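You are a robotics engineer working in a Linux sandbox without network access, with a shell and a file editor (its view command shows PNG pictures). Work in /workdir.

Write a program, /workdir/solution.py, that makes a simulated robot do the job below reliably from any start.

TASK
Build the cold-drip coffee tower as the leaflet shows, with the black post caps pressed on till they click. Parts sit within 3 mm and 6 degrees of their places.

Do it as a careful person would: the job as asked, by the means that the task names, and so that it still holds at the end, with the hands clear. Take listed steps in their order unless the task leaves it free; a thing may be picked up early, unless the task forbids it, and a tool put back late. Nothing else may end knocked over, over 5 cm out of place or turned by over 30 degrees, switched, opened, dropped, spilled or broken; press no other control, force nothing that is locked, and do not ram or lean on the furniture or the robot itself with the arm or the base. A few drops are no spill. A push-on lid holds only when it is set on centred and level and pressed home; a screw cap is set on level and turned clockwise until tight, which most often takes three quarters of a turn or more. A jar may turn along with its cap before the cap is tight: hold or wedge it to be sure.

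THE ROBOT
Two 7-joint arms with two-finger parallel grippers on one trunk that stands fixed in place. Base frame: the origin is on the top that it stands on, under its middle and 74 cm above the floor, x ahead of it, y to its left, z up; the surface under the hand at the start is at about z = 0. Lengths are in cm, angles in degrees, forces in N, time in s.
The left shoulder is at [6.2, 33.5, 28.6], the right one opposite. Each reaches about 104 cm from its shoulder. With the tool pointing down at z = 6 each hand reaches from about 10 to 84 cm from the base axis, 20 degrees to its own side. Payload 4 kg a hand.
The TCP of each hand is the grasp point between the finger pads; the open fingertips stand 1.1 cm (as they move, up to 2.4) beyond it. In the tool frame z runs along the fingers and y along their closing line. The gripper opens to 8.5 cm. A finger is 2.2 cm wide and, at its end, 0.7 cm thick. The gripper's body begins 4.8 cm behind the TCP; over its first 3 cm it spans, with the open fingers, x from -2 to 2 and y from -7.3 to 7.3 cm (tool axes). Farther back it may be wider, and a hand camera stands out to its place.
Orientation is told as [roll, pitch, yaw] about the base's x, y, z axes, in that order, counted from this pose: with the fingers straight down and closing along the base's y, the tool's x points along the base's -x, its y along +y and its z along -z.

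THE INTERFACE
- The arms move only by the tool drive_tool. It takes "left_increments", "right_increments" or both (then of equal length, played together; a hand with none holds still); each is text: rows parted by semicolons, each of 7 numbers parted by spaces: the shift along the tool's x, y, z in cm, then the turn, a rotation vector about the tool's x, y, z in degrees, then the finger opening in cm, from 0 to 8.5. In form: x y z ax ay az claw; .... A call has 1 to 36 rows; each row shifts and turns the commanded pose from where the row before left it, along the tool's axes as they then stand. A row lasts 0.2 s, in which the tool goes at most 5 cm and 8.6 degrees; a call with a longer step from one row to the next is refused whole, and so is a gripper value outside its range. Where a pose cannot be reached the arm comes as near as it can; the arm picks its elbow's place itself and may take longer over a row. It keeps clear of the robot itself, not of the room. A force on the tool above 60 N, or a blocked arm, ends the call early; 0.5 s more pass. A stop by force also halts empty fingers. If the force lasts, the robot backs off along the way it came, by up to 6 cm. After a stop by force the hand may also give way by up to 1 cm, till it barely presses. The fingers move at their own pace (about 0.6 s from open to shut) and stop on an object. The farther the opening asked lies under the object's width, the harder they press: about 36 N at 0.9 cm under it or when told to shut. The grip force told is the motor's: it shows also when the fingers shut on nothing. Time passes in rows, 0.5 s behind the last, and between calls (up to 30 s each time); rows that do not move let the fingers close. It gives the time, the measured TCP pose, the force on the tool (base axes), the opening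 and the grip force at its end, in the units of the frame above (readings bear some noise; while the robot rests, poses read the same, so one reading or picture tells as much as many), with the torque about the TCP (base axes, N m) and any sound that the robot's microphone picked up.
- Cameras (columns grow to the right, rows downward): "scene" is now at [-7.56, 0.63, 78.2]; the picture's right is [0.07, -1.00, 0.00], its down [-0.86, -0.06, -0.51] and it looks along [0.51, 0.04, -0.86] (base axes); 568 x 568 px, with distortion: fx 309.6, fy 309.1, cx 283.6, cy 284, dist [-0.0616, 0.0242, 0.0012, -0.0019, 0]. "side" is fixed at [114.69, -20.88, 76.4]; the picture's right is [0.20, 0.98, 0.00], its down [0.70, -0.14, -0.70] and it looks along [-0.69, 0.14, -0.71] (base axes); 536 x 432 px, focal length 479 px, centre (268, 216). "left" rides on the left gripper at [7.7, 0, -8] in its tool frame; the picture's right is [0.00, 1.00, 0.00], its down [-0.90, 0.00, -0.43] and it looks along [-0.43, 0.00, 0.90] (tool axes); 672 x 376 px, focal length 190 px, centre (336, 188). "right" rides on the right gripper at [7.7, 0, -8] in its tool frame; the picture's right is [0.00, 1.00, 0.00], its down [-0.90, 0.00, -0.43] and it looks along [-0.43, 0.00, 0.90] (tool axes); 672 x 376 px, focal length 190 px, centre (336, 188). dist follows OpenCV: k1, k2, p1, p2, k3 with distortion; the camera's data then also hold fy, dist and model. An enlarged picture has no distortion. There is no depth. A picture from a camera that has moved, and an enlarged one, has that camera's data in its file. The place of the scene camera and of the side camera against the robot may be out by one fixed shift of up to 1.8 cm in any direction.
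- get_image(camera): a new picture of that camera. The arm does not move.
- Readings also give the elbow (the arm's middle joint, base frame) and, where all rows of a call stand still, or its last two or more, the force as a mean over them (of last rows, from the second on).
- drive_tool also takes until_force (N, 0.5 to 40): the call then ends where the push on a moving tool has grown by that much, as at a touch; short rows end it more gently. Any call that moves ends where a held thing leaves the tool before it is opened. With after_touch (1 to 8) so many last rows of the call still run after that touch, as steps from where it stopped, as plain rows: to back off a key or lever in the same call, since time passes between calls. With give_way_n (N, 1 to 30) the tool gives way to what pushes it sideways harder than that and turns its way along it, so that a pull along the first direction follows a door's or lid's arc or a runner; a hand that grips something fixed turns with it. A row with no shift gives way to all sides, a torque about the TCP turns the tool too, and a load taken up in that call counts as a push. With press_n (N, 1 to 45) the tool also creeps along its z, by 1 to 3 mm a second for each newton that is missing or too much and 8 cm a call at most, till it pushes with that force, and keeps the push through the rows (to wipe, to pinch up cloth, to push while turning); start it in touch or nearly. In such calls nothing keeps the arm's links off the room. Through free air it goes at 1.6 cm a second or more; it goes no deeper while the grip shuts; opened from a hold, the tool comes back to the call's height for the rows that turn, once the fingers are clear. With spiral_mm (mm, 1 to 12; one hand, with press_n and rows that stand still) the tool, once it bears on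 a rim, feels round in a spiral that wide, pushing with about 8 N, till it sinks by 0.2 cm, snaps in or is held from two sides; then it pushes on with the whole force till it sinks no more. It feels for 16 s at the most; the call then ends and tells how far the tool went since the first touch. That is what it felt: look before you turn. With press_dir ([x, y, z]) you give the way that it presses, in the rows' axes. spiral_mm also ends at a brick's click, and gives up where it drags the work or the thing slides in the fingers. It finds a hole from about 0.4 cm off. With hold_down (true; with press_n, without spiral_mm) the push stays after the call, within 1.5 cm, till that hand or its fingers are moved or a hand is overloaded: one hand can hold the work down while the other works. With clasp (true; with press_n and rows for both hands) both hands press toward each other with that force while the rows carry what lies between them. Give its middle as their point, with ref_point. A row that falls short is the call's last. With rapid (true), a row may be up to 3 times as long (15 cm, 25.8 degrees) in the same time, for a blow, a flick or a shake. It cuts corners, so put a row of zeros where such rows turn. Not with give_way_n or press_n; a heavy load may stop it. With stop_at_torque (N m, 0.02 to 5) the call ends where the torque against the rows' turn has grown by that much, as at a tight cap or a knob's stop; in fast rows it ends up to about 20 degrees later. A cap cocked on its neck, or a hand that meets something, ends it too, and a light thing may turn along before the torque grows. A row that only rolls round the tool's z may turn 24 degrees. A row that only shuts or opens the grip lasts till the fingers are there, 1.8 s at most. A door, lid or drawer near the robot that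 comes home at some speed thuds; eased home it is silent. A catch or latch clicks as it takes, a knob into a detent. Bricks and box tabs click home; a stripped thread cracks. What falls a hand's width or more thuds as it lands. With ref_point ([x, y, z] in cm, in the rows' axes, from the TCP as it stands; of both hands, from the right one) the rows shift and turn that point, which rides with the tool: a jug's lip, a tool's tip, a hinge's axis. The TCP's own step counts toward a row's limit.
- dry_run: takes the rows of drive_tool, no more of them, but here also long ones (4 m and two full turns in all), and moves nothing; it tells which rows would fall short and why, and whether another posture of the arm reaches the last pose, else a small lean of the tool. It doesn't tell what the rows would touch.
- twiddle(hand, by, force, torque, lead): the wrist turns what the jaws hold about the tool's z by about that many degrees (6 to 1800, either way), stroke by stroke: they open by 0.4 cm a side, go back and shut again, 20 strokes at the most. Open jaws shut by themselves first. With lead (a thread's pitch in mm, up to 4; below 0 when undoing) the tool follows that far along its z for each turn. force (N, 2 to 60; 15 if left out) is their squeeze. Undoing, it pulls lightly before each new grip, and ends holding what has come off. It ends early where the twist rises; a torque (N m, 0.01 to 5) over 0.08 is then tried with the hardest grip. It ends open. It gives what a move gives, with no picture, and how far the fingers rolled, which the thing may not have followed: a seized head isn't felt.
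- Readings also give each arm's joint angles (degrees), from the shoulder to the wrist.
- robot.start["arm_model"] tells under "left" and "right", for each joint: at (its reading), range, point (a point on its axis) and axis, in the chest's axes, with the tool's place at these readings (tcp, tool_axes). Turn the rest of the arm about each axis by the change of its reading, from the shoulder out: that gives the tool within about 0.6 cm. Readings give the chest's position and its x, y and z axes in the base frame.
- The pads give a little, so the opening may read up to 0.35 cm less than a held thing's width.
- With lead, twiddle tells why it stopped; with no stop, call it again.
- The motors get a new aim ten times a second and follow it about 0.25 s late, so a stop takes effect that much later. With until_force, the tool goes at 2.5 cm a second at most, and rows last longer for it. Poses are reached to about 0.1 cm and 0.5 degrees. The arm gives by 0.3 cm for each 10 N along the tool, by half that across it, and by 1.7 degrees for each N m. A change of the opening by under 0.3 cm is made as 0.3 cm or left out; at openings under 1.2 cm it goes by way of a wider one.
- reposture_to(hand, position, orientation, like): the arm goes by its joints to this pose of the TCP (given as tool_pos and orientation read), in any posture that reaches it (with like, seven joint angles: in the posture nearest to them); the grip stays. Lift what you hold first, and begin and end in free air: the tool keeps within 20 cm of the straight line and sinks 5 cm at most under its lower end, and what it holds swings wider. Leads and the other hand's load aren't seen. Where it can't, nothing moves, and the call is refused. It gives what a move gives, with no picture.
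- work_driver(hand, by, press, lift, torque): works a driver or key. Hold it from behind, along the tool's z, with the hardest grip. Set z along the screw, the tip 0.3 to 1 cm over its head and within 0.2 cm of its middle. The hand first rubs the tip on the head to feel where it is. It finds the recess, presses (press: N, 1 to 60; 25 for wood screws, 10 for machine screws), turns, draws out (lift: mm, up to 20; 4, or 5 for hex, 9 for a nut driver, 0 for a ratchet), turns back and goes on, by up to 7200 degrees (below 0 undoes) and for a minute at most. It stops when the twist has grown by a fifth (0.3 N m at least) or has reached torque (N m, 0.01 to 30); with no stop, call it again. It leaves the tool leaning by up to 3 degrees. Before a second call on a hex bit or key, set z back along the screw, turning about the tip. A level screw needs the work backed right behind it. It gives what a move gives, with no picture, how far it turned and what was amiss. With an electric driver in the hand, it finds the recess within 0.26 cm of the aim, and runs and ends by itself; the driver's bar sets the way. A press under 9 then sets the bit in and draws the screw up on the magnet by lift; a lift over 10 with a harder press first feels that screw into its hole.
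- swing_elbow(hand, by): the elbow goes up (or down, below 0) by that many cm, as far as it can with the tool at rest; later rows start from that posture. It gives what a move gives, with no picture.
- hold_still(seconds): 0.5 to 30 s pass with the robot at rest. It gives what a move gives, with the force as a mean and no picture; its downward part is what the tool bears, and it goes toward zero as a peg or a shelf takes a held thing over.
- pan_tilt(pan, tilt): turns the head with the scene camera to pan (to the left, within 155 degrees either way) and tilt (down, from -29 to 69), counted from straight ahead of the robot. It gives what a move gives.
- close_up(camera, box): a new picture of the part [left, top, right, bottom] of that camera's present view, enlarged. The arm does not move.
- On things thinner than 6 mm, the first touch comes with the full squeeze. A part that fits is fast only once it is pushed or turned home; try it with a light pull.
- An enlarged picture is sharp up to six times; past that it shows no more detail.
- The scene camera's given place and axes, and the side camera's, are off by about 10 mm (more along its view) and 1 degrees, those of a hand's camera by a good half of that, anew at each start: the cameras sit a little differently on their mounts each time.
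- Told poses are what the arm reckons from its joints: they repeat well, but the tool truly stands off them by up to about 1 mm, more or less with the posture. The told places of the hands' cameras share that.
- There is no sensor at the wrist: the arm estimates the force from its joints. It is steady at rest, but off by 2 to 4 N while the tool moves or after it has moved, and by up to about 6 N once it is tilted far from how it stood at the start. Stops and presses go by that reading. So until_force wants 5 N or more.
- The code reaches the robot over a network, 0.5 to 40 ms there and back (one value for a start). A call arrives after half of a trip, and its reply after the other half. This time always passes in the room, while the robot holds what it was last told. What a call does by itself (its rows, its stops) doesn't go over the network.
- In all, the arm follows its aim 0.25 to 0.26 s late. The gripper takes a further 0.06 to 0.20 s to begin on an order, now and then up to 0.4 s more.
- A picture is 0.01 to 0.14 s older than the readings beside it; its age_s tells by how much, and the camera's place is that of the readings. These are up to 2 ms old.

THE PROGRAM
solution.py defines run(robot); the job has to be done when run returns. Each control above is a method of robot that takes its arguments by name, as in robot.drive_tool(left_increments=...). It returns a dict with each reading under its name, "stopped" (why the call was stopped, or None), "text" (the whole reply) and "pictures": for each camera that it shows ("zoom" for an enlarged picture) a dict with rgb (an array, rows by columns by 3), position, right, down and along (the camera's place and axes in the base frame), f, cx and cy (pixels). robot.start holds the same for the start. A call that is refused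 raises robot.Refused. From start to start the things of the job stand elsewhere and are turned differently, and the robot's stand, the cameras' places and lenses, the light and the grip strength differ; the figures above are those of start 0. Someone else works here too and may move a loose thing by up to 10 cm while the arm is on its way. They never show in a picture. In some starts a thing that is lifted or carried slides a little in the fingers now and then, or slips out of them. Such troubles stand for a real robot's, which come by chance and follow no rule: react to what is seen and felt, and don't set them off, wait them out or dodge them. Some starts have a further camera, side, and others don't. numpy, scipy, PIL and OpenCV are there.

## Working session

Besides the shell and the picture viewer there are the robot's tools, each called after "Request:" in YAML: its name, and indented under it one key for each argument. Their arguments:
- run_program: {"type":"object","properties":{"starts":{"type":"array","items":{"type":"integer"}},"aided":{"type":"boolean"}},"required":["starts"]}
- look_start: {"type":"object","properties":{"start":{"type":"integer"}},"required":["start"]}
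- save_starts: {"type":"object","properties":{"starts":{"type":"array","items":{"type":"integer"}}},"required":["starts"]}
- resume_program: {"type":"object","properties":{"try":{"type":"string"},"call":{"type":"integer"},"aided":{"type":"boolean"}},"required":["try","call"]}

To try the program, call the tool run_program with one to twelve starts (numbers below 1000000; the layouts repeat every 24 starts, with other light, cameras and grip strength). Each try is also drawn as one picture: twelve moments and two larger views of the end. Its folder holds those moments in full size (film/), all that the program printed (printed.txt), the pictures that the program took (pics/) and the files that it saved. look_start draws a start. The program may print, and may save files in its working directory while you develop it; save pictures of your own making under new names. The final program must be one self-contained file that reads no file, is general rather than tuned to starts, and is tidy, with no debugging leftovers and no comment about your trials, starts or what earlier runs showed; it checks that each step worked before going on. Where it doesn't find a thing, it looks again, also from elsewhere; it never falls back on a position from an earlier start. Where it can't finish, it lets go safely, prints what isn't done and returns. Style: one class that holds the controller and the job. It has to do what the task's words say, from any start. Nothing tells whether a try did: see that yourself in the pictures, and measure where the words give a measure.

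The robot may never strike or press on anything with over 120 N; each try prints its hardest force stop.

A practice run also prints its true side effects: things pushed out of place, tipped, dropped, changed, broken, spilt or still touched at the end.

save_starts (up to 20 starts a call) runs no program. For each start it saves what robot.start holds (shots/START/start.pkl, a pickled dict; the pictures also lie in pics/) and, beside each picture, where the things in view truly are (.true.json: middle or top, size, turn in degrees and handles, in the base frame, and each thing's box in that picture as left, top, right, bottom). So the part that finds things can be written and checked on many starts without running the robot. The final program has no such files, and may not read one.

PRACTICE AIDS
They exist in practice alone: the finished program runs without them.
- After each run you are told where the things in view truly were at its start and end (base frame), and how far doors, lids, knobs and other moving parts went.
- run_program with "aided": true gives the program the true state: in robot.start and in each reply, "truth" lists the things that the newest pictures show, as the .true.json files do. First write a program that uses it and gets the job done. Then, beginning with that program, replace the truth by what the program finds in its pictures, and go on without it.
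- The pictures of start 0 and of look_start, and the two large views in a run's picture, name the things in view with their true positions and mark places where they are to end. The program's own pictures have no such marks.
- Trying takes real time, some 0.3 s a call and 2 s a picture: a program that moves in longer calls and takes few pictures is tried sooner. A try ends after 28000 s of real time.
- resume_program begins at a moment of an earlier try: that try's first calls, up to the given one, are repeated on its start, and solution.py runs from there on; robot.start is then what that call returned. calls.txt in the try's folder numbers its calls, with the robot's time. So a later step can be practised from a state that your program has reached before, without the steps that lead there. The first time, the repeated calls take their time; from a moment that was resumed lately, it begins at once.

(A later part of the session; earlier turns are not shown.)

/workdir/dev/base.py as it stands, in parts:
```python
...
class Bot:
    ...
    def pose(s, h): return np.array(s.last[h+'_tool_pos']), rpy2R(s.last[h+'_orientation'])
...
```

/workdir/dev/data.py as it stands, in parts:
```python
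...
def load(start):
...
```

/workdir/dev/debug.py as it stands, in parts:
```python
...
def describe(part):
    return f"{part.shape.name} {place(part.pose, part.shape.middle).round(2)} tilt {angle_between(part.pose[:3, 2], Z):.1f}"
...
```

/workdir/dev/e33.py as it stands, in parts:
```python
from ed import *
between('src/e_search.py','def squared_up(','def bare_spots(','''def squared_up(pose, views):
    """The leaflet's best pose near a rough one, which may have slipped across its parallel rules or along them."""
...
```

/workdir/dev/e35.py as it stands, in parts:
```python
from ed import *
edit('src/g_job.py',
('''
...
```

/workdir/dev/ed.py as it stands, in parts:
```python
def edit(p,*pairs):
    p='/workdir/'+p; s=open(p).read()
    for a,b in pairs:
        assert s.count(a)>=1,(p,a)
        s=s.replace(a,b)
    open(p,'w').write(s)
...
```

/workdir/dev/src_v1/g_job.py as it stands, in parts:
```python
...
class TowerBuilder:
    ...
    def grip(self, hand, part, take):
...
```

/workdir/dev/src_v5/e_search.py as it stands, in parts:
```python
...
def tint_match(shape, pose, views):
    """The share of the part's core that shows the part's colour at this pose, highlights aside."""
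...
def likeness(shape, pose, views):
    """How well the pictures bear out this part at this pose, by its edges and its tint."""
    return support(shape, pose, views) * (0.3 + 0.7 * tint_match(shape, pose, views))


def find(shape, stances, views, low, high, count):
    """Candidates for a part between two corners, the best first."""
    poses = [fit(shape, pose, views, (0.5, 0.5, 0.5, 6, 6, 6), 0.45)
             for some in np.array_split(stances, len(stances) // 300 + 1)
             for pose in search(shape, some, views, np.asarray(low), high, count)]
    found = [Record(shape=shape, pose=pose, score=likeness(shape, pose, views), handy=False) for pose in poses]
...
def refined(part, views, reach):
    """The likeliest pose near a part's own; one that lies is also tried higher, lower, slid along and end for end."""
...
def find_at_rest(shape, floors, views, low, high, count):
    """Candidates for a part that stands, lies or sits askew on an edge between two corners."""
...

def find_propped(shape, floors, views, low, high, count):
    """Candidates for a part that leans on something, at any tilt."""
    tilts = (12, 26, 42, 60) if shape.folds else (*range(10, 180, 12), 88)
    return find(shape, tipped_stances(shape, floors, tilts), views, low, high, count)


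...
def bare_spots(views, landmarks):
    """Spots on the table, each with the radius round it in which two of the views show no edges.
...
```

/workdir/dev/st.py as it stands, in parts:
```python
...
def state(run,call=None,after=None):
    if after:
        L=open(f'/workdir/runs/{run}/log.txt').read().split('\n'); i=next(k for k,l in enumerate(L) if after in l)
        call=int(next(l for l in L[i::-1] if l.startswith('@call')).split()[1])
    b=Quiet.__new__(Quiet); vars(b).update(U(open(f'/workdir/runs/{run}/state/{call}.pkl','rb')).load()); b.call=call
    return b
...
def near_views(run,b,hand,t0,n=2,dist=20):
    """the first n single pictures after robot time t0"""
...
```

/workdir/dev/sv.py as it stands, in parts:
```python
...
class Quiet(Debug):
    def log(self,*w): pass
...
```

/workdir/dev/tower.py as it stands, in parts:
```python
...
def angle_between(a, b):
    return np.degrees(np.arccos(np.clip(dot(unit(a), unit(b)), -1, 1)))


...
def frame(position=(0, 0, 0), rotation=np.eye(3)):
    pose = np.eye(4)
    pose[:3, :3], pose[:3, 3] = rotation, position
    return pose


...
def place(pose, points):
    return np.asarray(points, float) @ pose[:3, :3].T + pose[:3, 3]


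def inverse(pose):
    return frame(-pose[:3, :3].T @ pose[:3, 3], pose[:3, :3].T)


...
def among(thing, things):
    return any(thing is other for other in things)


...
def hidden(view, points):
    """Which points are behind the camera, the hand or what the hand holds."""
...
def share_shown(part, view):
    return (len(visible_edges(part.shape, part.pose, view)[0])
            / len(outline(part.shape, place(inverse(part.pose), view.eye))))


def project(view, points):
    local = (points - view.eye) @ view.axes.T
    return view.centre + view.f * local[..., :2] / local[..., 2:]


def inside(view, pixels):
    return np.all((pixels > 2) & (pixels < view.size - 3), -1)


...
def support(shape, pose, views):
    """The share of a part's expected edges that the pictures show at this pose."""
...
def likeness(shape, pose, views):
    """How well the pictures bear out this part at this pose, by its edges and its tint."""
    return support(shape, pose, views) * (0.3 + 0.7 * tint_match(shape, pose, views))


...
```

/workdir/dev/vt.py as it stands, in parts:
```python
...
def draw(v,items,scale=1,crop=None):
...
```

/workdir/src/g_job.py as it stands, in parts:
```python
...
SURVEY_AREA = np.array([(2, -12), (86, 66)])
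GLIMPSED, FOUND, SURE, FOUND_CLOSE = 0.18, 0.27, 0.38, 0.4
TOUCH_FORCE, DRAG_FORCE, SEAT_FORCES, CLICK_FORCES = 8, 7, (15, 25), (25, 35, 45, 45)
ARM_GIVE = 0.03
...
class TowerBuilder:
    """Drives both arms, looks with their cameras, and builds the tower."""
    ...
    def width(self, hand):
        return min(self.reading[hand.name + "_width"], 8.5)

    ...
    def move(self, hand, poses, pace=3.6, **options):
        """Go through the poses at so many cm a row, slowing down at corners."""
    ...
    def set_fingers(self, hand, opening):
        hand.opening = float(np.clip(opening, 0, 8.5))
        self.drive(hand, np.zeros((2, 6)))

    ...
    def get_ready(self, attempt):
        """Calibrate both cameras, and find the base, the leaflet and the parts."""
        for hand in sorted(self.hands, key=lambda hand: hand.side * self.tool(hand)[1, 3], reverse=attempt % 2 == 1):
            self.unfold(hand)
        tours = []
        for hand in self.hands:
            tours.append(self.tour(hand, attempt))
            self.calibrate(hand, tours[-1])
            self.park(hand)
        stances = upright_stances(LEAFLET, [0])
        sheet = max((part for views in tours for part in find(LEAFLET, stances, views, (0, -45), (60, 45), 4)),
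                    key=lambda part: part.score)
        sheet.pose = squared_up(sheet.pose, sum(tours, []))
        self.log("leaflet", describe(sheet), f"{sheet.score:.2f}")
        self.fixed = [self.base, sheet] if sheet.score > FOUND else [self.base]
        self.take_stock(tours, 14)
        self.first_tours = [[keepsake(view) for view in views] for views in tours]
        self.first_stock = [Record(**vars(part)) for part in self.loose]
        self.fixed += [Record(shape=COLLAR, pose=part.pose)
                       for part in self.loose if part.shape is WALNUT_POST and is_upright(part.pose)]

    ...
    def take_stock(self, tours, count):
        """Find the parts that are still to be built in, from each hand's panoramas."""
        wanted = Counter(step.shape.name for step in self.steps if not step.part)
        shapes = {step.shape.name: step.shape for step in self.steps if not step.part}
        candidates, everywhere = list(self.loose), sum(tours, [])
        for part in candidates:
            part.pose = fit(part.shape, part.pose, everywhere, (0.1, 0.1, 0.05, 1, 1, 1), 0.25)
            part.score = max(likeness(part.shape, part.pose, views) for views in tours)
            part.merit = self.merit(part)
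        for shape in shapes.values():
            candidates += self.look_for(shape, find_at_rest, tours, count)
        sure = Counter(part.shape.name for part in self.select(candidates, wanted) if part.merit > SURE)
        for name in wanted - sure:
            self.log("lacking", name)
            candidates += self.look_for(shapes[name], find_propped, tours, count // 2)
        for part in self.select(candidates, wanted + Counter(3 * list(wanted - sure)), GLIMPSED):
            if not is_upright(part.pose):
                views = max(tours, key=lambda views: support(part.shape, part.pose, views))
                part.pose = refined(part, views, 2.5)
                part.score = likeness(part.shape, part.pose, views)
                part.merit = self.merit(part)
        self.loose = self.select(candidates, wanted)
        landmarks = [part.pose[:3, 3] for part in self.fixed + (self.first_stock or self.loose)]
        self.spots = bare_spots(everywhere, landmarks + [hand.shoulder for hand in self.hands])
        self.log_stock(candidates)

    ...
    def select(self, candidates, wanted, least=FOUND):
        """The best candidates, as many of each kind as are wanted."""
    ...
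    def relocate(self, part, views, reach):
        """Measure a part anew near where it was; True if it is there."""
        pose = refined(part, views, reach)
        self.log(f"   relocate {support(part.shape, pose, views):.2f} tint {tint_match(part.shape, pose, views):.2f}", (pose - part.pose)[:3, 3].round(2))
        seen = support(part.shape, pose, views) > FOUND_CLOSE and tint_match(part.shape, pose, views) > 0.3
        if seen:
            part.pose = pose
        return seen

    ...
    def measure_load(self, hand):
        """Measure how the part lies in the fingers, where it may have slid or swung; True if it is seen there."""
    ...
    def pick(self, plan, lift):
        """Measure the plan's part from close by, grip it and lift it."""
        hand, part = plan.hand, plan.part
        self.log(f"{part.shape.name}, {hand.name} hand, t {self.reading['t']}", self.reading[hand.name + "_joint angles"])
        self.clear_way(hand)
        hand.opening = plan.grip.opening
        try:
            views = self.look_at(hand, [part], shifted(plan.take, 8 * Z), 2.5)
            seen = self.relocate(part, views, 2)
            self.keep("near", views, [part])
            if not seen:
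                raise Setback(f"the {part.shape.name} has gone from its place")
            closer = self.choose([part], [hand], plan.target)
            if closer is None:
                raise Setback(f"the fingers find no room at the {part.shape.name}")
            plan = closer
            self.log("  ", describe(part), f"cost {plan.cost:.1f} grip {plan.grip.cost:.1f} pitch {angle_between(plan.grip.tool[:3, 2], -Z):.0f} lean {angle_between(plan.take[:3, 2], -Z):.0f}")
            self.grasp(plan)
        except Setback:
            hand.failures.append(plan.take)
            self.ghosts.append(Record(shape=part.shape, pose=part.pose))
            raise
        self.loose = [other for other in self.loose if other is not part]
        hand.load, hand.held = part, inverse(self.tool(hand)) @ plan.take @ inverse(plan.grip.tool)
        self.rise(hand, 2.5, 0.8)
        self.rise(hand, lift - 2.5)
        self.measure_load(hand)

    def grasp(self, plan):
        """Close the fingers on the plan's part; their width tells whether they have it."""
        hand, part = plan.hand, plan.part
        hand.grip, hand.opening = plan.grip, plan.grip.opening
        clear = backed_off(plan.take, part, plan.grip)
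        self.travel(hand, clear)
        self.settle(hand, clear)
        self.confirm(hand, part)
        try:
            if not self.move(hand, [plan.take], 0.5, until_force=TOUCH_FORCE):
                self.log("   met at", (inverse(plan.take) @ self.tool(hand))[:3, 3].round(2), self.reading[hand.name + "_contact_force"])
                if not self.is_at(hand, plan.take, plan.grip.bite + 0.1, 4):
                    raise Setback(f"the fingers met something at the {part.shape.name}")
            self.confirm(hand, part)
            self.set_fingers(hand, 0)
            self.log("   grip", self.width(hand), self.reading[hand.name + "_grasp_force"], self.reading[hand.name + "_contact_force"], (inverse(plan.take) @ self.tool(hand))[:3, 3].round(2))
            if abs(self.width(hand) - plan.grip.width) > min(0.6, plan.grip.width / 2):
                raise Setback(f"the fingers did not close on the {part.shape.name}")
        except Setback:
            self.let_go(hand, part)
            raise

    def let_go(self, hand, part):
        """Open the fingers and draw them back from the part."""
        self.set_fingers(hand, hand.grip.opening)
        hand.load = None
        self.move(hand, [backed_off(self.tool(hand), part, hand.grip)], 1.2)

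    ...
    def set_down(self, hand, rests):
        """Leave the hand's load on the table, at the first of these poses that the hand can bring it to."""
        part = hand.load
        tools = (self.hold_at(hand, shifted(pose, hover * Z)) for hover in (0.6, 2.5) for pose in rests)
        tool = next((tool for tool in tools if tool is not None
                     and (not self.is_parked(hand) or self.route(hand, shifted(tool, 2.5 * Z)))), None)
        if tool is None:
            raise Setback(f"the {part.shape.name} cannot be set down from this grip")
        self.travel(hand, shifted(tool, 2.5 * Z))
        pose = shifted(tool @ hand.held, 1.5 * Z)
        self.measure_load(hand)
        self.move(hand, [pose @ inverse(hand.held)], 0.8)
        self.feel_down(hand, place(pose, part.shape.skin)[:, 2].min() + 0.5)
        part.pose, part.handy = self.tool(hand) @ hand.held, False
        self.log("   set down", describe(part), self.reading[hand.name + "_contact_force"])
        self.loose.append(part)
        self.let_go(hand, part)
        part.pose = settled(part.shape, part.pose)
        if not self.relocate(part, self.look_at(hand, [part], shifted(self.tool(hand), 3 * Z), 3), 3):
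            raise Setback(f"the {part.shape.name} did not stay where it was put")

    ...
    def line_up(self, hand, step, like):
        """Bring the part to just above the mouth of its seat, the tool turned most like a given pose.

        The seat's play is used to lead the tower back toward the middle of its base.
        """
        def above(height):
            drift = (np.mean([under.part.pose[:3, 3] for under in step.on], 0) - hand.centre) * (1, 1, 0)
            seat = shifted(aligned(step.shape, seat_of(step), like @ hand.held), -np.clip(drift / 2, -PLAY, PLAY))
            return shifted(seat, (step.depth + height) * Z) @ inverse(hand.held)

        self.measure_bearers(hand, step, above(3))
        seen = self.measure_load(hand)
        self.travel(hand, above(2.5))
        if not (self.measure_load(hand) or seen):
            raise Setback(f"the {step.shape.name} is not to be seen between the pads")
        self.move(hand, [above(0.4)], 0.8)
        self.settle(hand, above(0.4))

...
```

View /workdir/pics/m1.png

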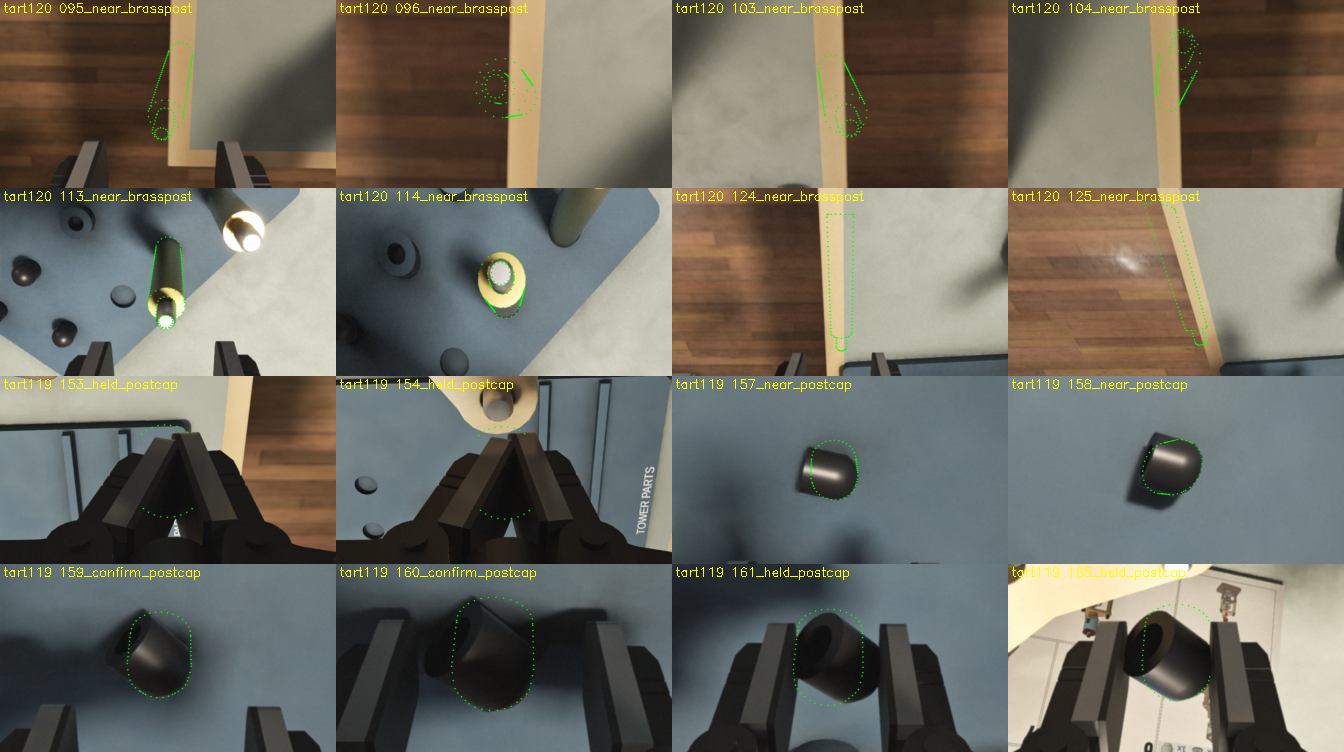

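```bash
cd /workdir/dev; cat > g32.py <<'EOF'
from st import *
import re,collections
def slid(p,views):
    return max(support(p.shape,p.pose@frame(s*p.shape.height*0.75*Z),views) for s in (1,-1))
for run in ('035_start120','035_start119','035_start121','033_start112','028_start104','027_start96'):
    calls=sorted(int(f[:-4]) for f in os.listdir(f'/workdir/runs/{run}/state') if f.endswith('.pkl'))
    b=state(run,calls[1]); F=pickle.load(open(f'/workdir/runs/{run}/state/first.pk','rb'))
    F=[[Record(**{**vars(v),'image':v.image.astype('f4')}) for v in T] for T in F]
    nv=[]
    for p in b.loose:
        T=max(F,key=lambda T:likeness(p.shape,p.pose,T))
        per=[round(float(support(p.shape,p.pose,[v])),2) for v in T if share_shown(p,v)>0.3]
        nv.append(len(per))
        if p.shape is BRASS_POST or len(per)<2: print(run[4:],describe(p),f'{p.score:.2f} sup {support(p.shape,p.pose,T):.2f} slid {slid(p,T):.2f}',per)
    print('  views',nv)
W=collections.defaultdict(list)
for f in glob.glob('/workdir/runs/0[23][3-9]_*/log.txt'):
    name=None
    for l in open(f):
        if ' hand, t ' in l: name=l.split(',')[0]
        if l.startswith('   grip ') and name:
            w=float(l.split()[1]); W[name].append(min((w-h.width for h in SHAPES[name].handles),key=abs))
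for k,v in W.items(): v=np.sort(v); print(k,len(v),v[:4].round(2),v[-5:].round(2))
EOF
python3 g32.py 2>&1 | cut -c1-200
```

```text
start120 water funnel [12.48 13.91  5.59] tilt 0.1 0.70 sup 0.71 slid 0.19 [0.69]
start120 brass post [15.92 54.18  5.8 ] tilt 7.7 0.60 sup 0.61 slid 0.17 [0.61]
start120 brass post [ 56.58 -31.36   6.76] tilt 0.3 0.57 sup 0.64 slid 0.13 [0.59, 0.71, 0.49, 0.59]
start120 brass post [17.04 53.34  7.66] tilt 6.2 0.57 sup 0.57 slid 0.24 [0.57]
  views [2, 3, 1, 4, 2, 4, 4, 1, 4, 3, 3, 4, 1, 3, 2, 3, 3]
start119 brass post [ 56.37 -31.57   6.6 ] tilt 0.2 0.61 sup 0.67 slid 0.14 [0.64, 0.73, 0.53, 0.58]
start119 brass post [ 60.41 -35.33   6.58] tilt 0.2 0.54 sup 0.62 slid 0.13 [0.58, 0.72, 0.45]
start119 brass post [ 64.43 -39.09   6.58] tilt 0.4 0.54 sup 0.60 slid 0.14 [0.53, 0.62, 0.55]
  views [3, 2, 4, 4, 4, 3, 3, 4, 3, 3, 3, 2, 3, 3, 3, 2, 4]
start121 brass post [ 37.96 -43.34   6.61] tilt 0.3 0.58 sup 0.68 slid 0.19 [0.74, 0.56, 0.67]
start121 brass post [ 37.99 -32.33   6.57] tilt 0.2 0.56 sup 0.67 slid 0.17 [0.57, 0.69, 0.59, 0.67]
start121 brass post [ 37.97 -37.84   6.62] tilt 0.4 0.54 sup 0.62 slid 0.16 [0.58, 0.62, 0.48, 0.67]
  views [4, 4, 4, 4, 4, 3, 3, 2, 4, 4, 4, 3, 3, 3, 4, 4, 4]
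start112 brass post [ 37.92 -43.41   6.62] tilt 0.3 0.55 sup 0.66 slid 0.14 [0.7, 0.54, 0.64]
start112 brass post [ 37.94 -32.42   6.55] tilt 0.2 0.48 sup 0.58 slid 0.17 [0.45, 0.68, 0.55, 0.52]
start112 brass post [ 37.95 -37.91   6.6 ] tilt 0.1 0.47 sup 0.56 slid 0.16 [0.55, 0.53, 0.42, 0.59]
  views [4, 4, 4, 4, 4, 4, 4, 4, 4, 4, 3, 4, 3, 3, 4, 4, 4]
start104 brass post [ 38.11 -22.4    6.58] tilt 0.2 0.61 sup 0.70 slid 0.18 [0.62, 0.73, 0.63, 0.65]
start104 brass post [ 37.91 -33.39   6.57] tilt 0.0 0.59 sup 0.71 slid 0.28 [0.7, 0.61, 0.65, 0.71]
start104 brass post [ 38.01 -27.89   6.59] tilt 0.1 0.51 sup 0.64 slid 0.14 [0.63, 0.57, 0.57, 0.63]
  views [4, 4, 4, 4, 4, 3, 4, 4, 2, 4, 4, 4, 4, 3, 3, 4, 4]
start96 brass post [ 56.83 -31.25   6.62] tilt 0.1 0.57 sup 0.65 slid 0.13 [0.59, 0.72, 0.5, 0.63]
start96 brass post [ 64.58 -39.03   6.63] tilt 0.3 0.51 sup 0.58 slid 0.14 [0.56, 0.58, 0.51]
start96 brass post [ 60.7  -35.14   6.62] tilt 0.2 0.50 sup 0.57 slid 0.10 [0.53, 0.66, 0.44]
  views [2, 3, 4, 4, 2, 4, 4, 2, 3, 4, 3, 3, 3, 3, 3, 3, 3]
carafe 60 [-0.25 -0.24 -0.24 -0.24] [-0.11 -0.11 -0.11 -0.1  -0.1 ]
walnut post 164 [-0.09 -0.08 -0.08 -0.07] [0.02 0.02 0.02 0.02 0.02]
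walnut shelf 55 [-0.15 -0.15 -0.15 -0.15] [-0.13 -0.13 -0.13 -0.12 -0.11]
brewing cup 53 [-0.15 -0.14 -0.14 -0.14] [0.03 0.03 0.03 0.03 0.05]
steel filter 67 [-0.03 -0.02 -0.02 -0.02] [0.04 0.04 0.05 0.05 0.08]
brass post 151 [-2.   -2.   -0.09 -0.08] [0.02 0.02 0.02 0.02 0.02]
maple shelf 53 [-0.3 -0.3 -0.3 -0.3] [-0.26 -0.25 -0.24 -0.24 -0.22]
post cap 154 [-0.51 -0.44 -0.09 -0.09] [0.01 0.02 0.02 0.02 0.55]
brass dripper 54 [-0.14 -0.13 -0.13 -0.12] [0.   0.   0.   0.   0.03]
water funnel 45 [-0.17 -0.14 -0.13 -0.13] [0.04 0.04 0.04 0.04 0.07]
funnel lid 49 [-0.11 -0.09 -0.04 -0.04] [0.02 0.02 0.02 0.02 0.03]
```

```bash
cd /workdir/dev && python3 - <<'EOF'
from ed import *
edit('src/e_search.py',
('''    """How well the pictures bear out this part at this pose, by its edges and its tint."""
    return support(shape, pose, views) * (0.3 + 0.7 * tint_match(shape, pose, views))
''','''    """How well the pictures bear out this part at this pose, by its edges and its tint.

    What only one of several views takes in counts less, as its distance is unproven.
    """
    middle = place(pose, [shape.middle])
    witnesses = sum((inside(view, project(view, middle)) & ~hidden(view, middle))[0] for view in views)
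    trust = 1 if witnesses >= min(len(views), 2) else 0.7
    return trust * support(shape, pose, views) * (0.3 + 0.7 * tint_match(shape, pose, views))
'''))
edit('src/g_job.py',
('GLIMPSED, FOUND, SURE, FOUND_CLOSE = 0.18, 0.27, 0.38, 0.4\n','GLIMPSED, FOUND, SURE, CERTAIN = 0.18, 0.27, 0.38, 0.45\nFOUND_CLOSE, SURE_CLOSE = 0.4, 0.55\n'),
('''        self.first_stock = [Record(**vars(part)) for part in self.loose]
''',''),
('''        landmarks = [part.pose[:3, 3] for part in self.fixed + (self.first_stock or self.loose)]
        self.spots = bare_spots(everywhere, landmarks + [hand.shoulder for hand in self.hands])
''','''        if not self.first_stock:
            rivals = [part for part in self.select(candidates, wanted + wanted) if part.merit > SURE]
            self.first_stock = [Record(**vars(part)) for part in self.loose + rivals]
        landmarks = self.fixed + [part for part in self.first_stock if part.merit > CERTAIN]
        self.spots = bare_spots(everywhere, [part.pose[:3, 3] for part in landmarks]
                                + [hand.shoulder for hand in self.hands])
'''),
('''        """Measure a part anew near where it was; True if it is there."""
        pose = refined(part, views, reach)
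''','''        """Measure a part anew near where it was, a loose one in its other rests too; True if it is there."""
        pose, middle = refined(part, views, reach), place(part.pose, part.shape.middle)[:2]
        if among(part, self.loose) and support(part.shape, pose, views) < SURE_CLOSE:
            others = find_at_rest(part.shape, (0, TRAY_TOP), views, middle - reach, middle + reach, 2)
            other = refined(max(others, key=lambda other: other.score), views, 0.5)
            pose = other if support(part.shape, other, views) > SURE_CLOSE else pose
'''),
('''            if abs(self.width(hand) - plan.grip.width) > min(0.6, plan.grip.width / 2):
''','''            if not -min(0.6, plan.grip.width / 2) < self.width(hand) - plan.grip.width < 0.3:
'''),
('''        self.measure_load(hand)
        self.move(hand, [pose @ inverse(hand.held)], 0.8)
''','''        seen = self.measure_load(hand)
        self.move(hand, [pose @ inverse(hand.held)], 0.8)
'''),
('''        self.loose.append(part)
        self.let_go(hand, part)
''','''        self.loose.append(part)
        if not seen:
            self.set_fingers(hand, hand.grip.width + 0.3)
        self.let_go(hand, part)
'''),
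('''        """Leave the hand's load on the table, at the first of these poses that the hand can bring it to."""
''','''        """Leave the hand's load on the table, at the first of these poses that the hand can bring it to.

        One that has slid out of sight, deep into the hand, is let down between the barely opened fingers.
        """
'''))
EOF
cat > g33.py <<'EOF'
from st import *
class L(Quiet):
    def log(self,*w): print(*w)
run='035_start119'
b=state(run,567); b.__class__=L; h=b.hands[0]; cap=[p for p in b.loose if p.shape is CAP][0]
V=near_views(run,b,h,698,2,18); t=time.time(); print(b.relocate(cap,V,2),describe(cap),cap.pose[:3,2].round(2),round(time.time()-t,1))
run='035_start120'
calls=sorted(int(f[:-4]) for f in os.listdir(f'/workdir/runs/{run}/state') if f.endswith('.pkl'))
b=state(run,calls[1]); F=pickle.load(open(f'/workdir/runs/{run}/state/first.pk','rb'))
F=[[Record(**{**vars(v),'image':v.image.astype('f4')}) for v in T] for T in F]
b.loose=[]; b.first_stock=[]; b.first_tours=[]; b.fixed=b.fixed[:2]; b.log_stock=lambda c:None
t=time.time(); TowerBuilder.take_stock(b,F,14); print(round(time.time()-t), len(b.first_stock))
for p in b.loose: print(describe(p),f'{p.merit:.2f}',end='; ')
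print([ (describe(p),round(p.merit,2)) for p in b.first_stock[17:] if not any(np.allclose(p.pose,q.pose) for q in b.loose)])
EOF
python3 g33.py
```

```text
   relocate 0.44 tint 0.79 [ 0.09 -0.11  0.19]
True post cap [26.78 13.83  1.96] tilt 5.6 [-0.08  0.06  1.  ] 0.6
72 36
walnut shelf [ 77.09 -22.95   2.72] tilt 0.8 0.73; maple shelf [ 66.31 -17.13   2.73] tilt 0.5 0.72; steel filter [44.71 11.32  3.74] tilt 0.4 0.67; brass dripper [22.16  3.56  3.26] tilt 0.1 0.65; water funnel [12.34 13.58  5.48] tilt 0.1 0.63; post cap [ 59.18 -24.13   2.42] tilt 1.9 0.62; post cap [ 53.53 -26.23   2.36] tilt 1.2 0.60; post cap [ 55.64 -20.59   2.36] tilt 2.3 0.60; funnel lid [23.47 38.86  2.81] tilt 0.2 0.58; carafe [27.82  9.83  5.26] tilt 0.3 0.58; brass post [ 56.58 -31.36   6.76] tilt 0.3 0.57; walnut post [ 63.08 -28.71   8.03] tilt 0.1 0.54; brewing cup [22.14 19.25  5.03] tilt 0.1 0.53; walnut post [ 70.84 -36.41   8.07] tilt 0.1 0.50; walnut post [ 66.97 -32.55   8.04] tilt 0.1 0.50; brass post [ 60.48 -35.27   6.77] tilt 0.4 0.49; brass post [ 64.34 -39.12   6.8 ] tilt 0.3 0.48; [('brass post [15.91 54.19  5.82] tilt 7.6', np.float64(0.41)), ('brass post [17.05 53.34  7.65] tilt 6.2', np.float64(0.39))]
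```

```bash
cd /workdir/dev && cat > g33.py <<'EOF'
from st import *
run='035_start119'
b=state(run,567); h=b.hands[0]; cap=[p for p in b.loose if p.shape is CAP][0]
V=near_views(run,b,h,698,2,18); m=place(cap.pose,CAP.middle)[:2]
print(set(CAP.tips_to[35:]))
T=pickle.load(open(glob.glob(f'/workdir/runs/{run}/truth567.pkl')[0],'rb')); print([(t['centre'],t['tilt']) for t in T if 'cap' in t['name']])
O=find_at_rest(CAP,(0,TRAY_TOP),V,m-2,m+2,2)
ims=[]
for o in O:
    r=refined(o,V,0.5)
    print(describe(o),o.pose[:3,2].round(2),f'{o.score:.2f} sup {support(CAP,o.pose,V):.2f} -> {support(CAP,r,V):.2f}',r[:3,2].round(2),place(r,CAP.middle).round(2))
    ims.append(np.hstack([cv2.resize(draw(v,[(CAP,r)]),None,fx=.6,fy=.6) for v in V]))
cv2.imwrite('/workdir/pics/m1.png',np.vstack(ims)[...,::-1])
EOF
python3 g33.py
```

```text
{np.int64(0), np.int64(90), np.int64(180), np.int64(159)}
[([27.0, 14.0, 2.1], 90)]
post cap [26.94 13.89  2.25] tilt 16.6 [-0.27  0.09  0.96] 0.37 sup 0.44 -> 0.57 [-0.44  0.11  0.89] [26.85 13.83  2.  ]
post cap [24.87 14.55  1.72] tilt 4.7 [ 0.08 -0.01  1.  ] 0.03 sup 0.10 -> 0.14 [ 0.1 -0.   1. ] [24.83 14.46  1.83]
post cap [26.94 14.42  1.14] tilt 85.7 [-0.99 -0.1   0.07] 0.41 sup 0.46 -> 0.48 [-0.98 -0.12  0.13] [26.93 14.42  1.12]
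post cap [24.93 14.76  1.3 ] tilt 86.2 [-0.92  0.38  0.07] 0.07 sup 0.19 -> 0.19 [-0.91  0.42  0.06] [24.95 14.9   1.14]
```

View /workdir/pics/m1.png

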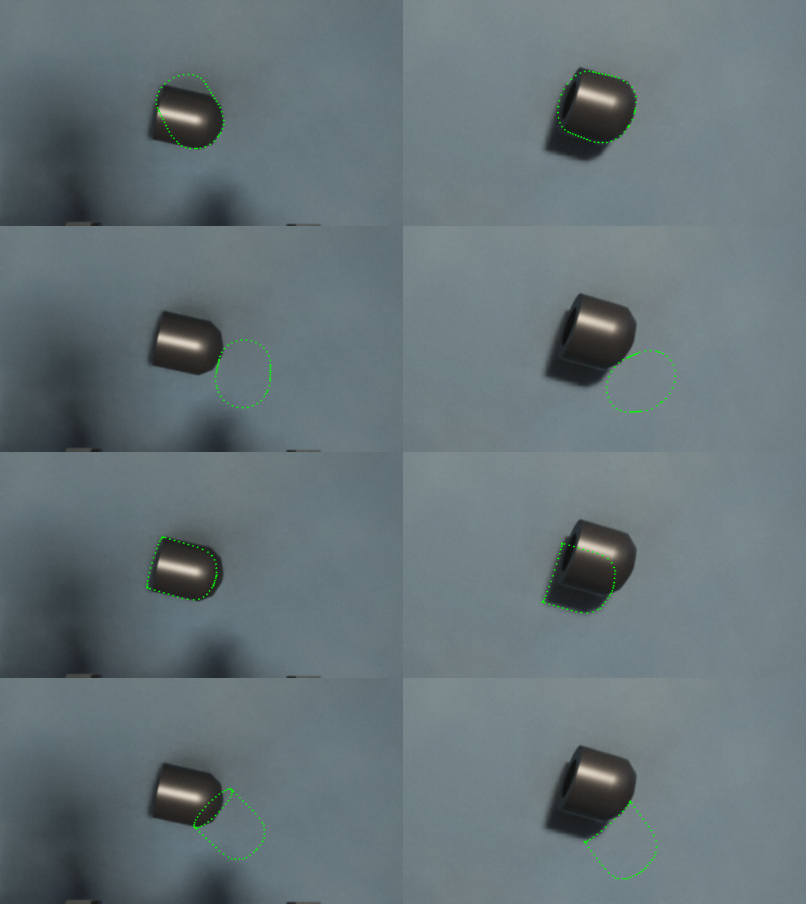

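```bash
cd /workdir/dev && python3 - <<'EOF'
from ed import *
edit('src/g_job.py',
('''        pose, middle = refined(part, views, reach), place(part.pose, part.shape.middle)[:2]
        if among(part, self.loose) and support(part.shape, pose, views) < SURE_CLOSE:
            others = find_at_rest(part.shape, (0, TRAY_TOP), views, middle - reach, middle + reach, 2)
            other = refined(max(others, key=lambda other: other.score), views, 0.5)
            pose = other if support(part.shape, other, views) > SURE_CLOSE else pose
''','''        pose = refined(part, views, reach)
        if among(part, self.loose) and support(part.shape, pose, views) < SURE_CLOSE:
            other = other_rest(part, views, reach)
            if support(part.shape, other, views) > max(support(part.shape, pose, views) + 0.1, FOUND_CLOSE + 0.15):
                pose = other
'''),('FOUND_CLOSE, SURE_CLOSE = 0.4, 0.55','FOUND_CLOSE, SURE_CLOSE = 0.4, 0.62'))
edit('src/e_search.py',('''def find_propped(''','''def other_rest(part, views, reach):
    """The likeliest pose near a part's place, whichever way up it may have come to rest."""
    middle = place(part.pose, part.shape.middle)[:2]
    found = [other for floor in (0, TRAY_TOP)
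             for other in find_at_rest(part.shape, [floor], views, middle - reach, middle + reach, 1)]
    return max((refined(other, views, 0.5) for other in found), key=lambda pose: likeness(part.shape, pose, views))


def find_propped('''))
EOF
cat > g33.py <<'EOF'
from st import *
import re
run='035_start119'
b=state(run,567); h=b.hands[0]; cap=[p for p in b.loose if p.shape is CAP][0]
V=near_views(run,b,h,698,2,18); t=time.time(); print(b.relocate(cap,V,2),describe(cap),cap.pose[:3,2].round(2),round(support(CAP,cap.pose,V),2),round(time.time()-t,1))
# every pick of some runs: does the alternative ever beat or contradict the plain refinement?
for run in ('035_start119','035_start122','033_start112','028_start106'):
    L=open(f'/workdir/runs/{run}/log.txt').read().split('\n'); out=[]
    for i,l in enumerate(L):
        m=re.match(r'(.*), (left|right) hand, t ([\d.]+)',l)
        if not m or not L[i-1].startswith('@call') or not L[i+2].strip().startswith(m[1]): continue
        b=state(run,int(L[i-1].split()[1])); h=b.hands[m[2]=='right']
        at=np.array(L[i+2].split('[')[1].split(']')[0].split(),float)
        p=min((p for p in b.loose if p.shape.name==m[1]),key=lambda p:np.linalg.norm(place(p.pose,p.shape.middle)-at))
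        V=near_views(run,b,h,float(m[3])+.2,2,18); a=refined(p,V,2); t=time.time(); o=other_rest(p,V,2)
        out.append(f"{m[1][-6:]} {support(p.shape,a,V):.2f}/{support(p.shape,o,V):.2f} {angle_between(a[:3,2],o[:3,2]):.0f}° {time.time()-t:.0f}s")
    print(run,'; '.join(out))
EOF
python3 g33.py
```

```text
True post cap [26.92 13.89  2.17] tilt 90.4 [-0.99 -0.14 -0.01] 0.7 1.7
035_start119 carafe 0.61/0.61 0° 7s; t post 0.81/0.81 0° 3s; t post 0.80/0.80 0° 3s; t post 0.84/0.84 0° 3s;  shelf 0.80/0.80 0° 0s; ng cup 0.59/0.60 0° 4s; filter 0.70/0.70 0° 4s; s post 0.80/0.80 0° 2s; s post 0.78/0.78 0° 2s; s post 0.81/0.82 0° 2s;  shelf 0.87/0.87 0° 0s; st cap 0.72/0.72 0° 1s; st cap 0.80/0.80 0° 1s; st cap 0.74/0.75 0° 1s; st cap 0.44/0.70 86° 1s; ripper 0.69/0.69 0° 2s; funnel 0.75/0.75 0° 3s; funnel 0.73/0.73 0° 6s; el lid 0.67/0.67 0° 2s
035_start122 carafe 0.64/0.65 0° 6s; t post 0.83/0.84 0° 3s; t post 0.82/0.82 0° 3s; t post 0.81/0.81 0° 3s;  shelf 0.80/0.80 0° 0s; ng cup 0.62/0.62 0° 5s; filter 0.74/0.74 0° 2s; s post 0.78/0.79 0° 2s; s post 0.79/0.79 0° 2s; s post 0.77/0.77 0° 2s;  shelf 0.88/0.88 0° 0s; st cap 0.76/0.76 0° 1s; st cap 0.80/0.80 0° 1s; st cap 0.78/0.78 0° 1s; st cap 0.64/0.65 0° 1s; ripper 0.81/0.81 0° 2s; funnel 0.81/0.81 0° 3s; el lid 0.72/0.72 0° 5s
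033_start112 carafe 0.60/0.60 0° 6s; t post 0.78/0.78 0° 3s; t post 0.75/0.75 0° 3s; t post 0.77/0.78 0° 2s;  shelf 0.75/0.75 0° 0s; ng cup 0.72/0.72 0° 5s; filter 0.78/0.79 0° 3s; s post 0.76/0.76 0° 2s; s post 0.73/0.74 0° 2s; s post 0.72/0.72 0° 2s;  shelf 0.84/0.84 0° 0s; st cap 0.56/0.56 1° 1s; st cap 0.61/0.61 0° 1s; st cap 0.74/0.73 0° 1s; ripper 0.83/0.83 0° 1s; funnel 0.81/0.81 0° 6s; el lid 0.69/0.70 0° 5s
028_start106 carafe 0.66/0.66 0° 5s; t post 0.78/0.78 0° 3s; t post 0.74/0.74 0° 3s; t post 0.81/0.81 0° 3s;  shelf 0.77/0.77 0° 0s; ng cup 0.72/0.72 0° 7s; filter 0.80/0.80 0° 3s; s post 0.75/0.75 0° 2s; s post 0.72/0.72 0° 3s; s post 0.78/0.78 0° 2s;  shelf 0.80/0.80 0° 0s; st cap 0.70/0.70 0° 1s; st cap 0.66/0.66 0° 1s; st cap 0.72/0.72 0° 1s; ripper 0.73/0.73 0° 2s; funnel 0.77/0.78 0° 6s; el lid 0.73/0.73 0° 2s
```

```bash
cd /workdir; echo /workdir/runs/035_start119/state/493.pkl > dev/resume.txt; ls runs/035_start119/state/493.pkl
```

```text
runs/035_start119/state/493.pkl
```

Request:
resume_program:
  try: "035_start119"
  call: 493
  aided: true

```text
start 119: the program ran to its end; ended at 1254 s after 509 calls; force stops 0; side effects: none; picture: runs/036_start119/film.png
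truly, at the start (base frame, cm): coffee tower base middle [44.1, -6.7, 1.3], turned 124.0 degrees; walnut post middle [70.8, -36.0, 7.8], turned 137.0 degrees; brass post middle [64.4, -38.9, 6.6], turned 137.0 degrees; walnut post middle [66.8, -32.3, 7.8], turned 137.0 degrees; brass post middle [60.4, -35.2, 6.6], turned 137.0 degrees; walnut post middle [62.8, -28.5, 7.8], turned 137.0 degrees; brass post middle [56.4, -31.5, 6.6], turned 137.0 degrees; walnut shelf middle [75.5, -23.5, 2.5], turned 137.0 degrees; maple shelf middle [66.1, -18.4, 2.5], turned -163.0 degrees; coffee carafe middle [30.1, 2.3, 4.7], turned 111.0 degrees; brewing cup middle [22.3, 16.2, 5.0], turned 135.0 degrees; steel filter middle [33.9, 16.6, 4.8], turned 16.0 degrees; brass dripper middle [28.7, 28.3, 2.6], turned -12.0 degrees; water funnel middle [20.0, 34.0, 4.4], turned -42.0 degrees; funnel lid middle [9.3, 16.5, 2.8], turned -26.0 degrees; post cap middle [58.7, -24.1, 2.3], turned 47.0 degrees
truly, at the end (base frame, cm): coffee tower base middle [44.1, -6.7, 1.3], turned 124.0 degrees; walnut post middle [43.6, -0.1, 7.5], turned -177.0 degrees; brass post middle [50.0, -9.6, 18.7], turned 166.0 degrees; walnut post middle [50.0, -9.6, 7.5], turned 180.0 degrees; brass post middle [38.6, -10.4, 18.7], turned -177.0 degrees; walnut post middle [38.6, -10.4, 7.5], turned -169.0 degrees; brass post middle [43.6, -0.1, 18.7], turned -161.0 degrees; walnut shelf middle [42.7, -7.6, 12.2], turned 124.0 degrees; maple shelf middle [45.5, -7.4, 23.2], turned -116.0 degrees; coffee carafe middle [44.0, -6.7, 6.2], turned 112.0 degrees; brewing cup middle [44.1, -6.8, 14.9], turned 170.0 degrees; steel filter middle [44.1, -6.8, 16.7], turned -2.0 degrees; brass dripper middle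 [43.9, -6.7, 23.3], turned 78.0 degrees; water funnel middle [44.0, -6.7, 28.4], turned -76.0 degrees; funnel lid middle [44.0, -6.7, 33.6], turned 122.0 degrees; post cap middle [50.0, -9.6, 24.8], turned -113.0 degrees
Setback at the post cap: the post cap is not to be seen between the pads
Setback at the water funnel: the water funnel has been moved
Setback at the water funnel: the right hand finds no place to look from
Setback at the water funnel: the water funnel has gone from its place
Setback at the water funnel: the water funnel has gone from its place
The tower is built.
built 17 real 1125 s
```

```bash
cd /workdir; grep -v "settle\|TRUE\|confirm\|bearer\|pressing\|held\|^@call\|check" runs/036_start119/log.txt | cut -c1-190 | head -70
```

```text
SETBACK the post cap is not to be seen between the pads 652.7
   set down post cap [27.45 12.12  1.89] tilt 0.1 [3.0, 1.4, 0.9]
   relocate 0.61 tint 0.97 [ 0.27 -3.06  1.26]
base [44.03 -6.79 -0.05] 0.27 old 0.31
stock 4 of 4 spots [82, 13, 0]
   S  brass dripper [28.61 28.23  2.68] tilt 57.5 score 0.45 merit 0.41 rival 0.20
   S  post cap [27.03  9.84  2.15] tilt 90.6 score 0.43 merit 0.39 rival 0.26
shift to post cap [32.5 13.5  2.1] tilt 90.0
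post cap, right hand, t 710.3 [-10.0, 11.0, 8.3, 80.8, -1.8, 88.3, 1.9]
   relocate 0.72 tint 0.92 [-0.02 -0.03  0.02]
   post cap [27.02  9.82  2.14] tilt 91.8 cost 9.4 grip 7.2 pitch 90 lean 2
   grip 1.81 40.1 [2.0, 1.3, -0.7] [ 0.13 -0.03 -0.08]
   set down post cap [32.47 13.51  2.07] tilt 89.8 [2.2, 2.1, 0.4]
   relocate 0.69 tint 0.95 [0.02 0.05 0.01]
post cap, right hand, t 775.5 [43.7, 41.7, -2.1, 64.8, 1.4, 73.5, -16.0]
   relocate 0.68 tint 0.95 [-0.05 -0.03 -0.05]
   post cap [32.44 13.54  2.05] tilt 88.8 cost 17.5 grip 9.5 pitch 75 lean 14
   grip 1.76 39.6 [3.3, 1.2, -0.2] [ 0.04  0.06 -0.05]
   touch at [-0.04  0.04  0.07] [6.1, 2.8, 1.0] lean 75
   SOUND heard: snap ['heard']
   relocate 0.80 tint 0.90 [ 0.03 -0.05  0.09]
brass dripper, left hand, t 820.1 [-6.9, 10.9, 11.4, 80.8, -1.8, 88.2, 2.1]
   relocate 0.69 tint 0.93 [-0.08 -0.03 -0.09]
   brass dripper [28.54 28.2   2.6 ] tilt 57.2 cost 11.1 grip 6.9 pitch 45 lean 26
   grip 3.99 39.9 [-0.7, 0.6, 1.5] [-0.06 -0.01  0.03]
   touch at [-0.11 -0.08  0.1 ] [0.3, 0.7, -0.7] lean 46
   relocate 0.64 tint 0.66 [-0.02  0.08 -0.11]
water funnel, left hand, t 865.9 [59.5, 39.8, 19.2, 47.5, -11.9, 94.2, -118.8]
   relocate 0.74 tint 0.98 [-0.04 -0.02  0.08]
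   water funnel [19.97 33.87  4.43] tilt 0.1 cost 4.2 grip 2.4 pitch 30 lean 30
SETBACK the water funnel has been moved 876.6
base [44.04 -6.79 -0.02] 0.28 old 0.33
stock 2 of 2 spots [97, 31, 9]
   S  water funnel [17.97 39.11  2.95] tilt 90.3 score 0.51 merit 0.43 rival 0.21
   relocate 0.79 tint 0.78 [0.06 0.02 0.01]
water funnel, right hand, t 936.0 [29.9, 7.2, -5.0, 92.4, 0.6, 80.3, -0.1]
SETBACK the right hand finds no place to look from 936.0
base [44.04 -6.78  0.01] 0.26 old 0.32
lacking water funnel
stock 2 of 2 spots [101, 34, 11]
   S BAD water funnel [ 70.99 -13.34   4.43] tilt 64.7 score 0.41 merit 0.37 rival 0.30 [([18.1, 39.3, 3.0], 90)]
   relocate 0.79 tint 0.71 [-0.01 -0.01 -0.03]
water funnel, right hand, t 1000.7 [34.1, 6.9, -0.1, 92.6, -0.1, 80.4, 0.7]
   relocate 0.39 tint 0.93 [ 1.85 -1.66  0.11]
SETBACK the water funnel has gone from its place 1007.0
base [44.03 -6.8  -0.07] 0.26 old 0.32
lacking water funnel
stock 2 of 2 spots [90, 29, 10]
   S BAD water funnel [ 65.22 -13.08   2.6 ] tilt 90.1 score 0.37 merit 0.33 rival 0.32 [([18.1, 39.3, 3.0], 90)]
   relocate 0.79 tint 0.80 [ 0.01 -0.01  0.01]
water funnel, right hand, t 1080.6 [45.6, 6.8, 12.8, 92.9, -1.6, 80.6, 2.1]
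   relocate 0.26 tint 0.94 [ 2.38 -3.2   1.8 ]
SETBACK the water funnel has gone from its place 1087.7
base [44.04 -6.79 -0.03] 0.28 old 0.35
lacking water funnel
stock 2 of 2 spots [89, 32, 10]
   S  water funnel [17.91 39.14  2.89] tilt 90.1 score 0.52 merit 0.31 rival 0.31
   relocate 0.80 tint 0.78 [ 0.01  0.   -0.  ]
water funnel, left hand, t 1156.5 [14.9, 12.3, 40.5, 81.6, -7.9, 88.8, 8.8]
   relocate 0.63 tint 0.99 [-0.02 -0.01  0.02]
   water funnel [17.92 39.15  2.96] tilt 89.5 cost 11.2 grip 3.6 pitch 45 lean 46
   grip 5.75 39.9 [-1.8, -2.2, 0.8] [-0.06 -0.03  0.02]
   touch at [0.07 0.05 0.02] [-0.7, 1.2, -0.1] lean 41
   relocate 0.82 tint 0.55 [-0.03 -0.07 -0.01]
funnel lid, left hand, t 1206.0 [56.4, 39.2, 14.8, 34.6, -9.5, 106.7, -108.0]
   relocate 0.66 tint 0.92 [0.01 0.01 0.08]
   funnel lid [ 9.22 16.36  2.8 ] tilt 0.2 cost 5.5 grip 1.2 pitch 15 lean 15
   grip 1.76 39.6 [-0.7, 0.4, 1.5] [ 0.05 -0.05 -0.03]
   touch at [ 0.04 -0.02 -0.02] [-1.9, 0.2, 1.3] lean 16
   relocate 0.77 tint 0.98 [-0.02  0.04  0.07]
```

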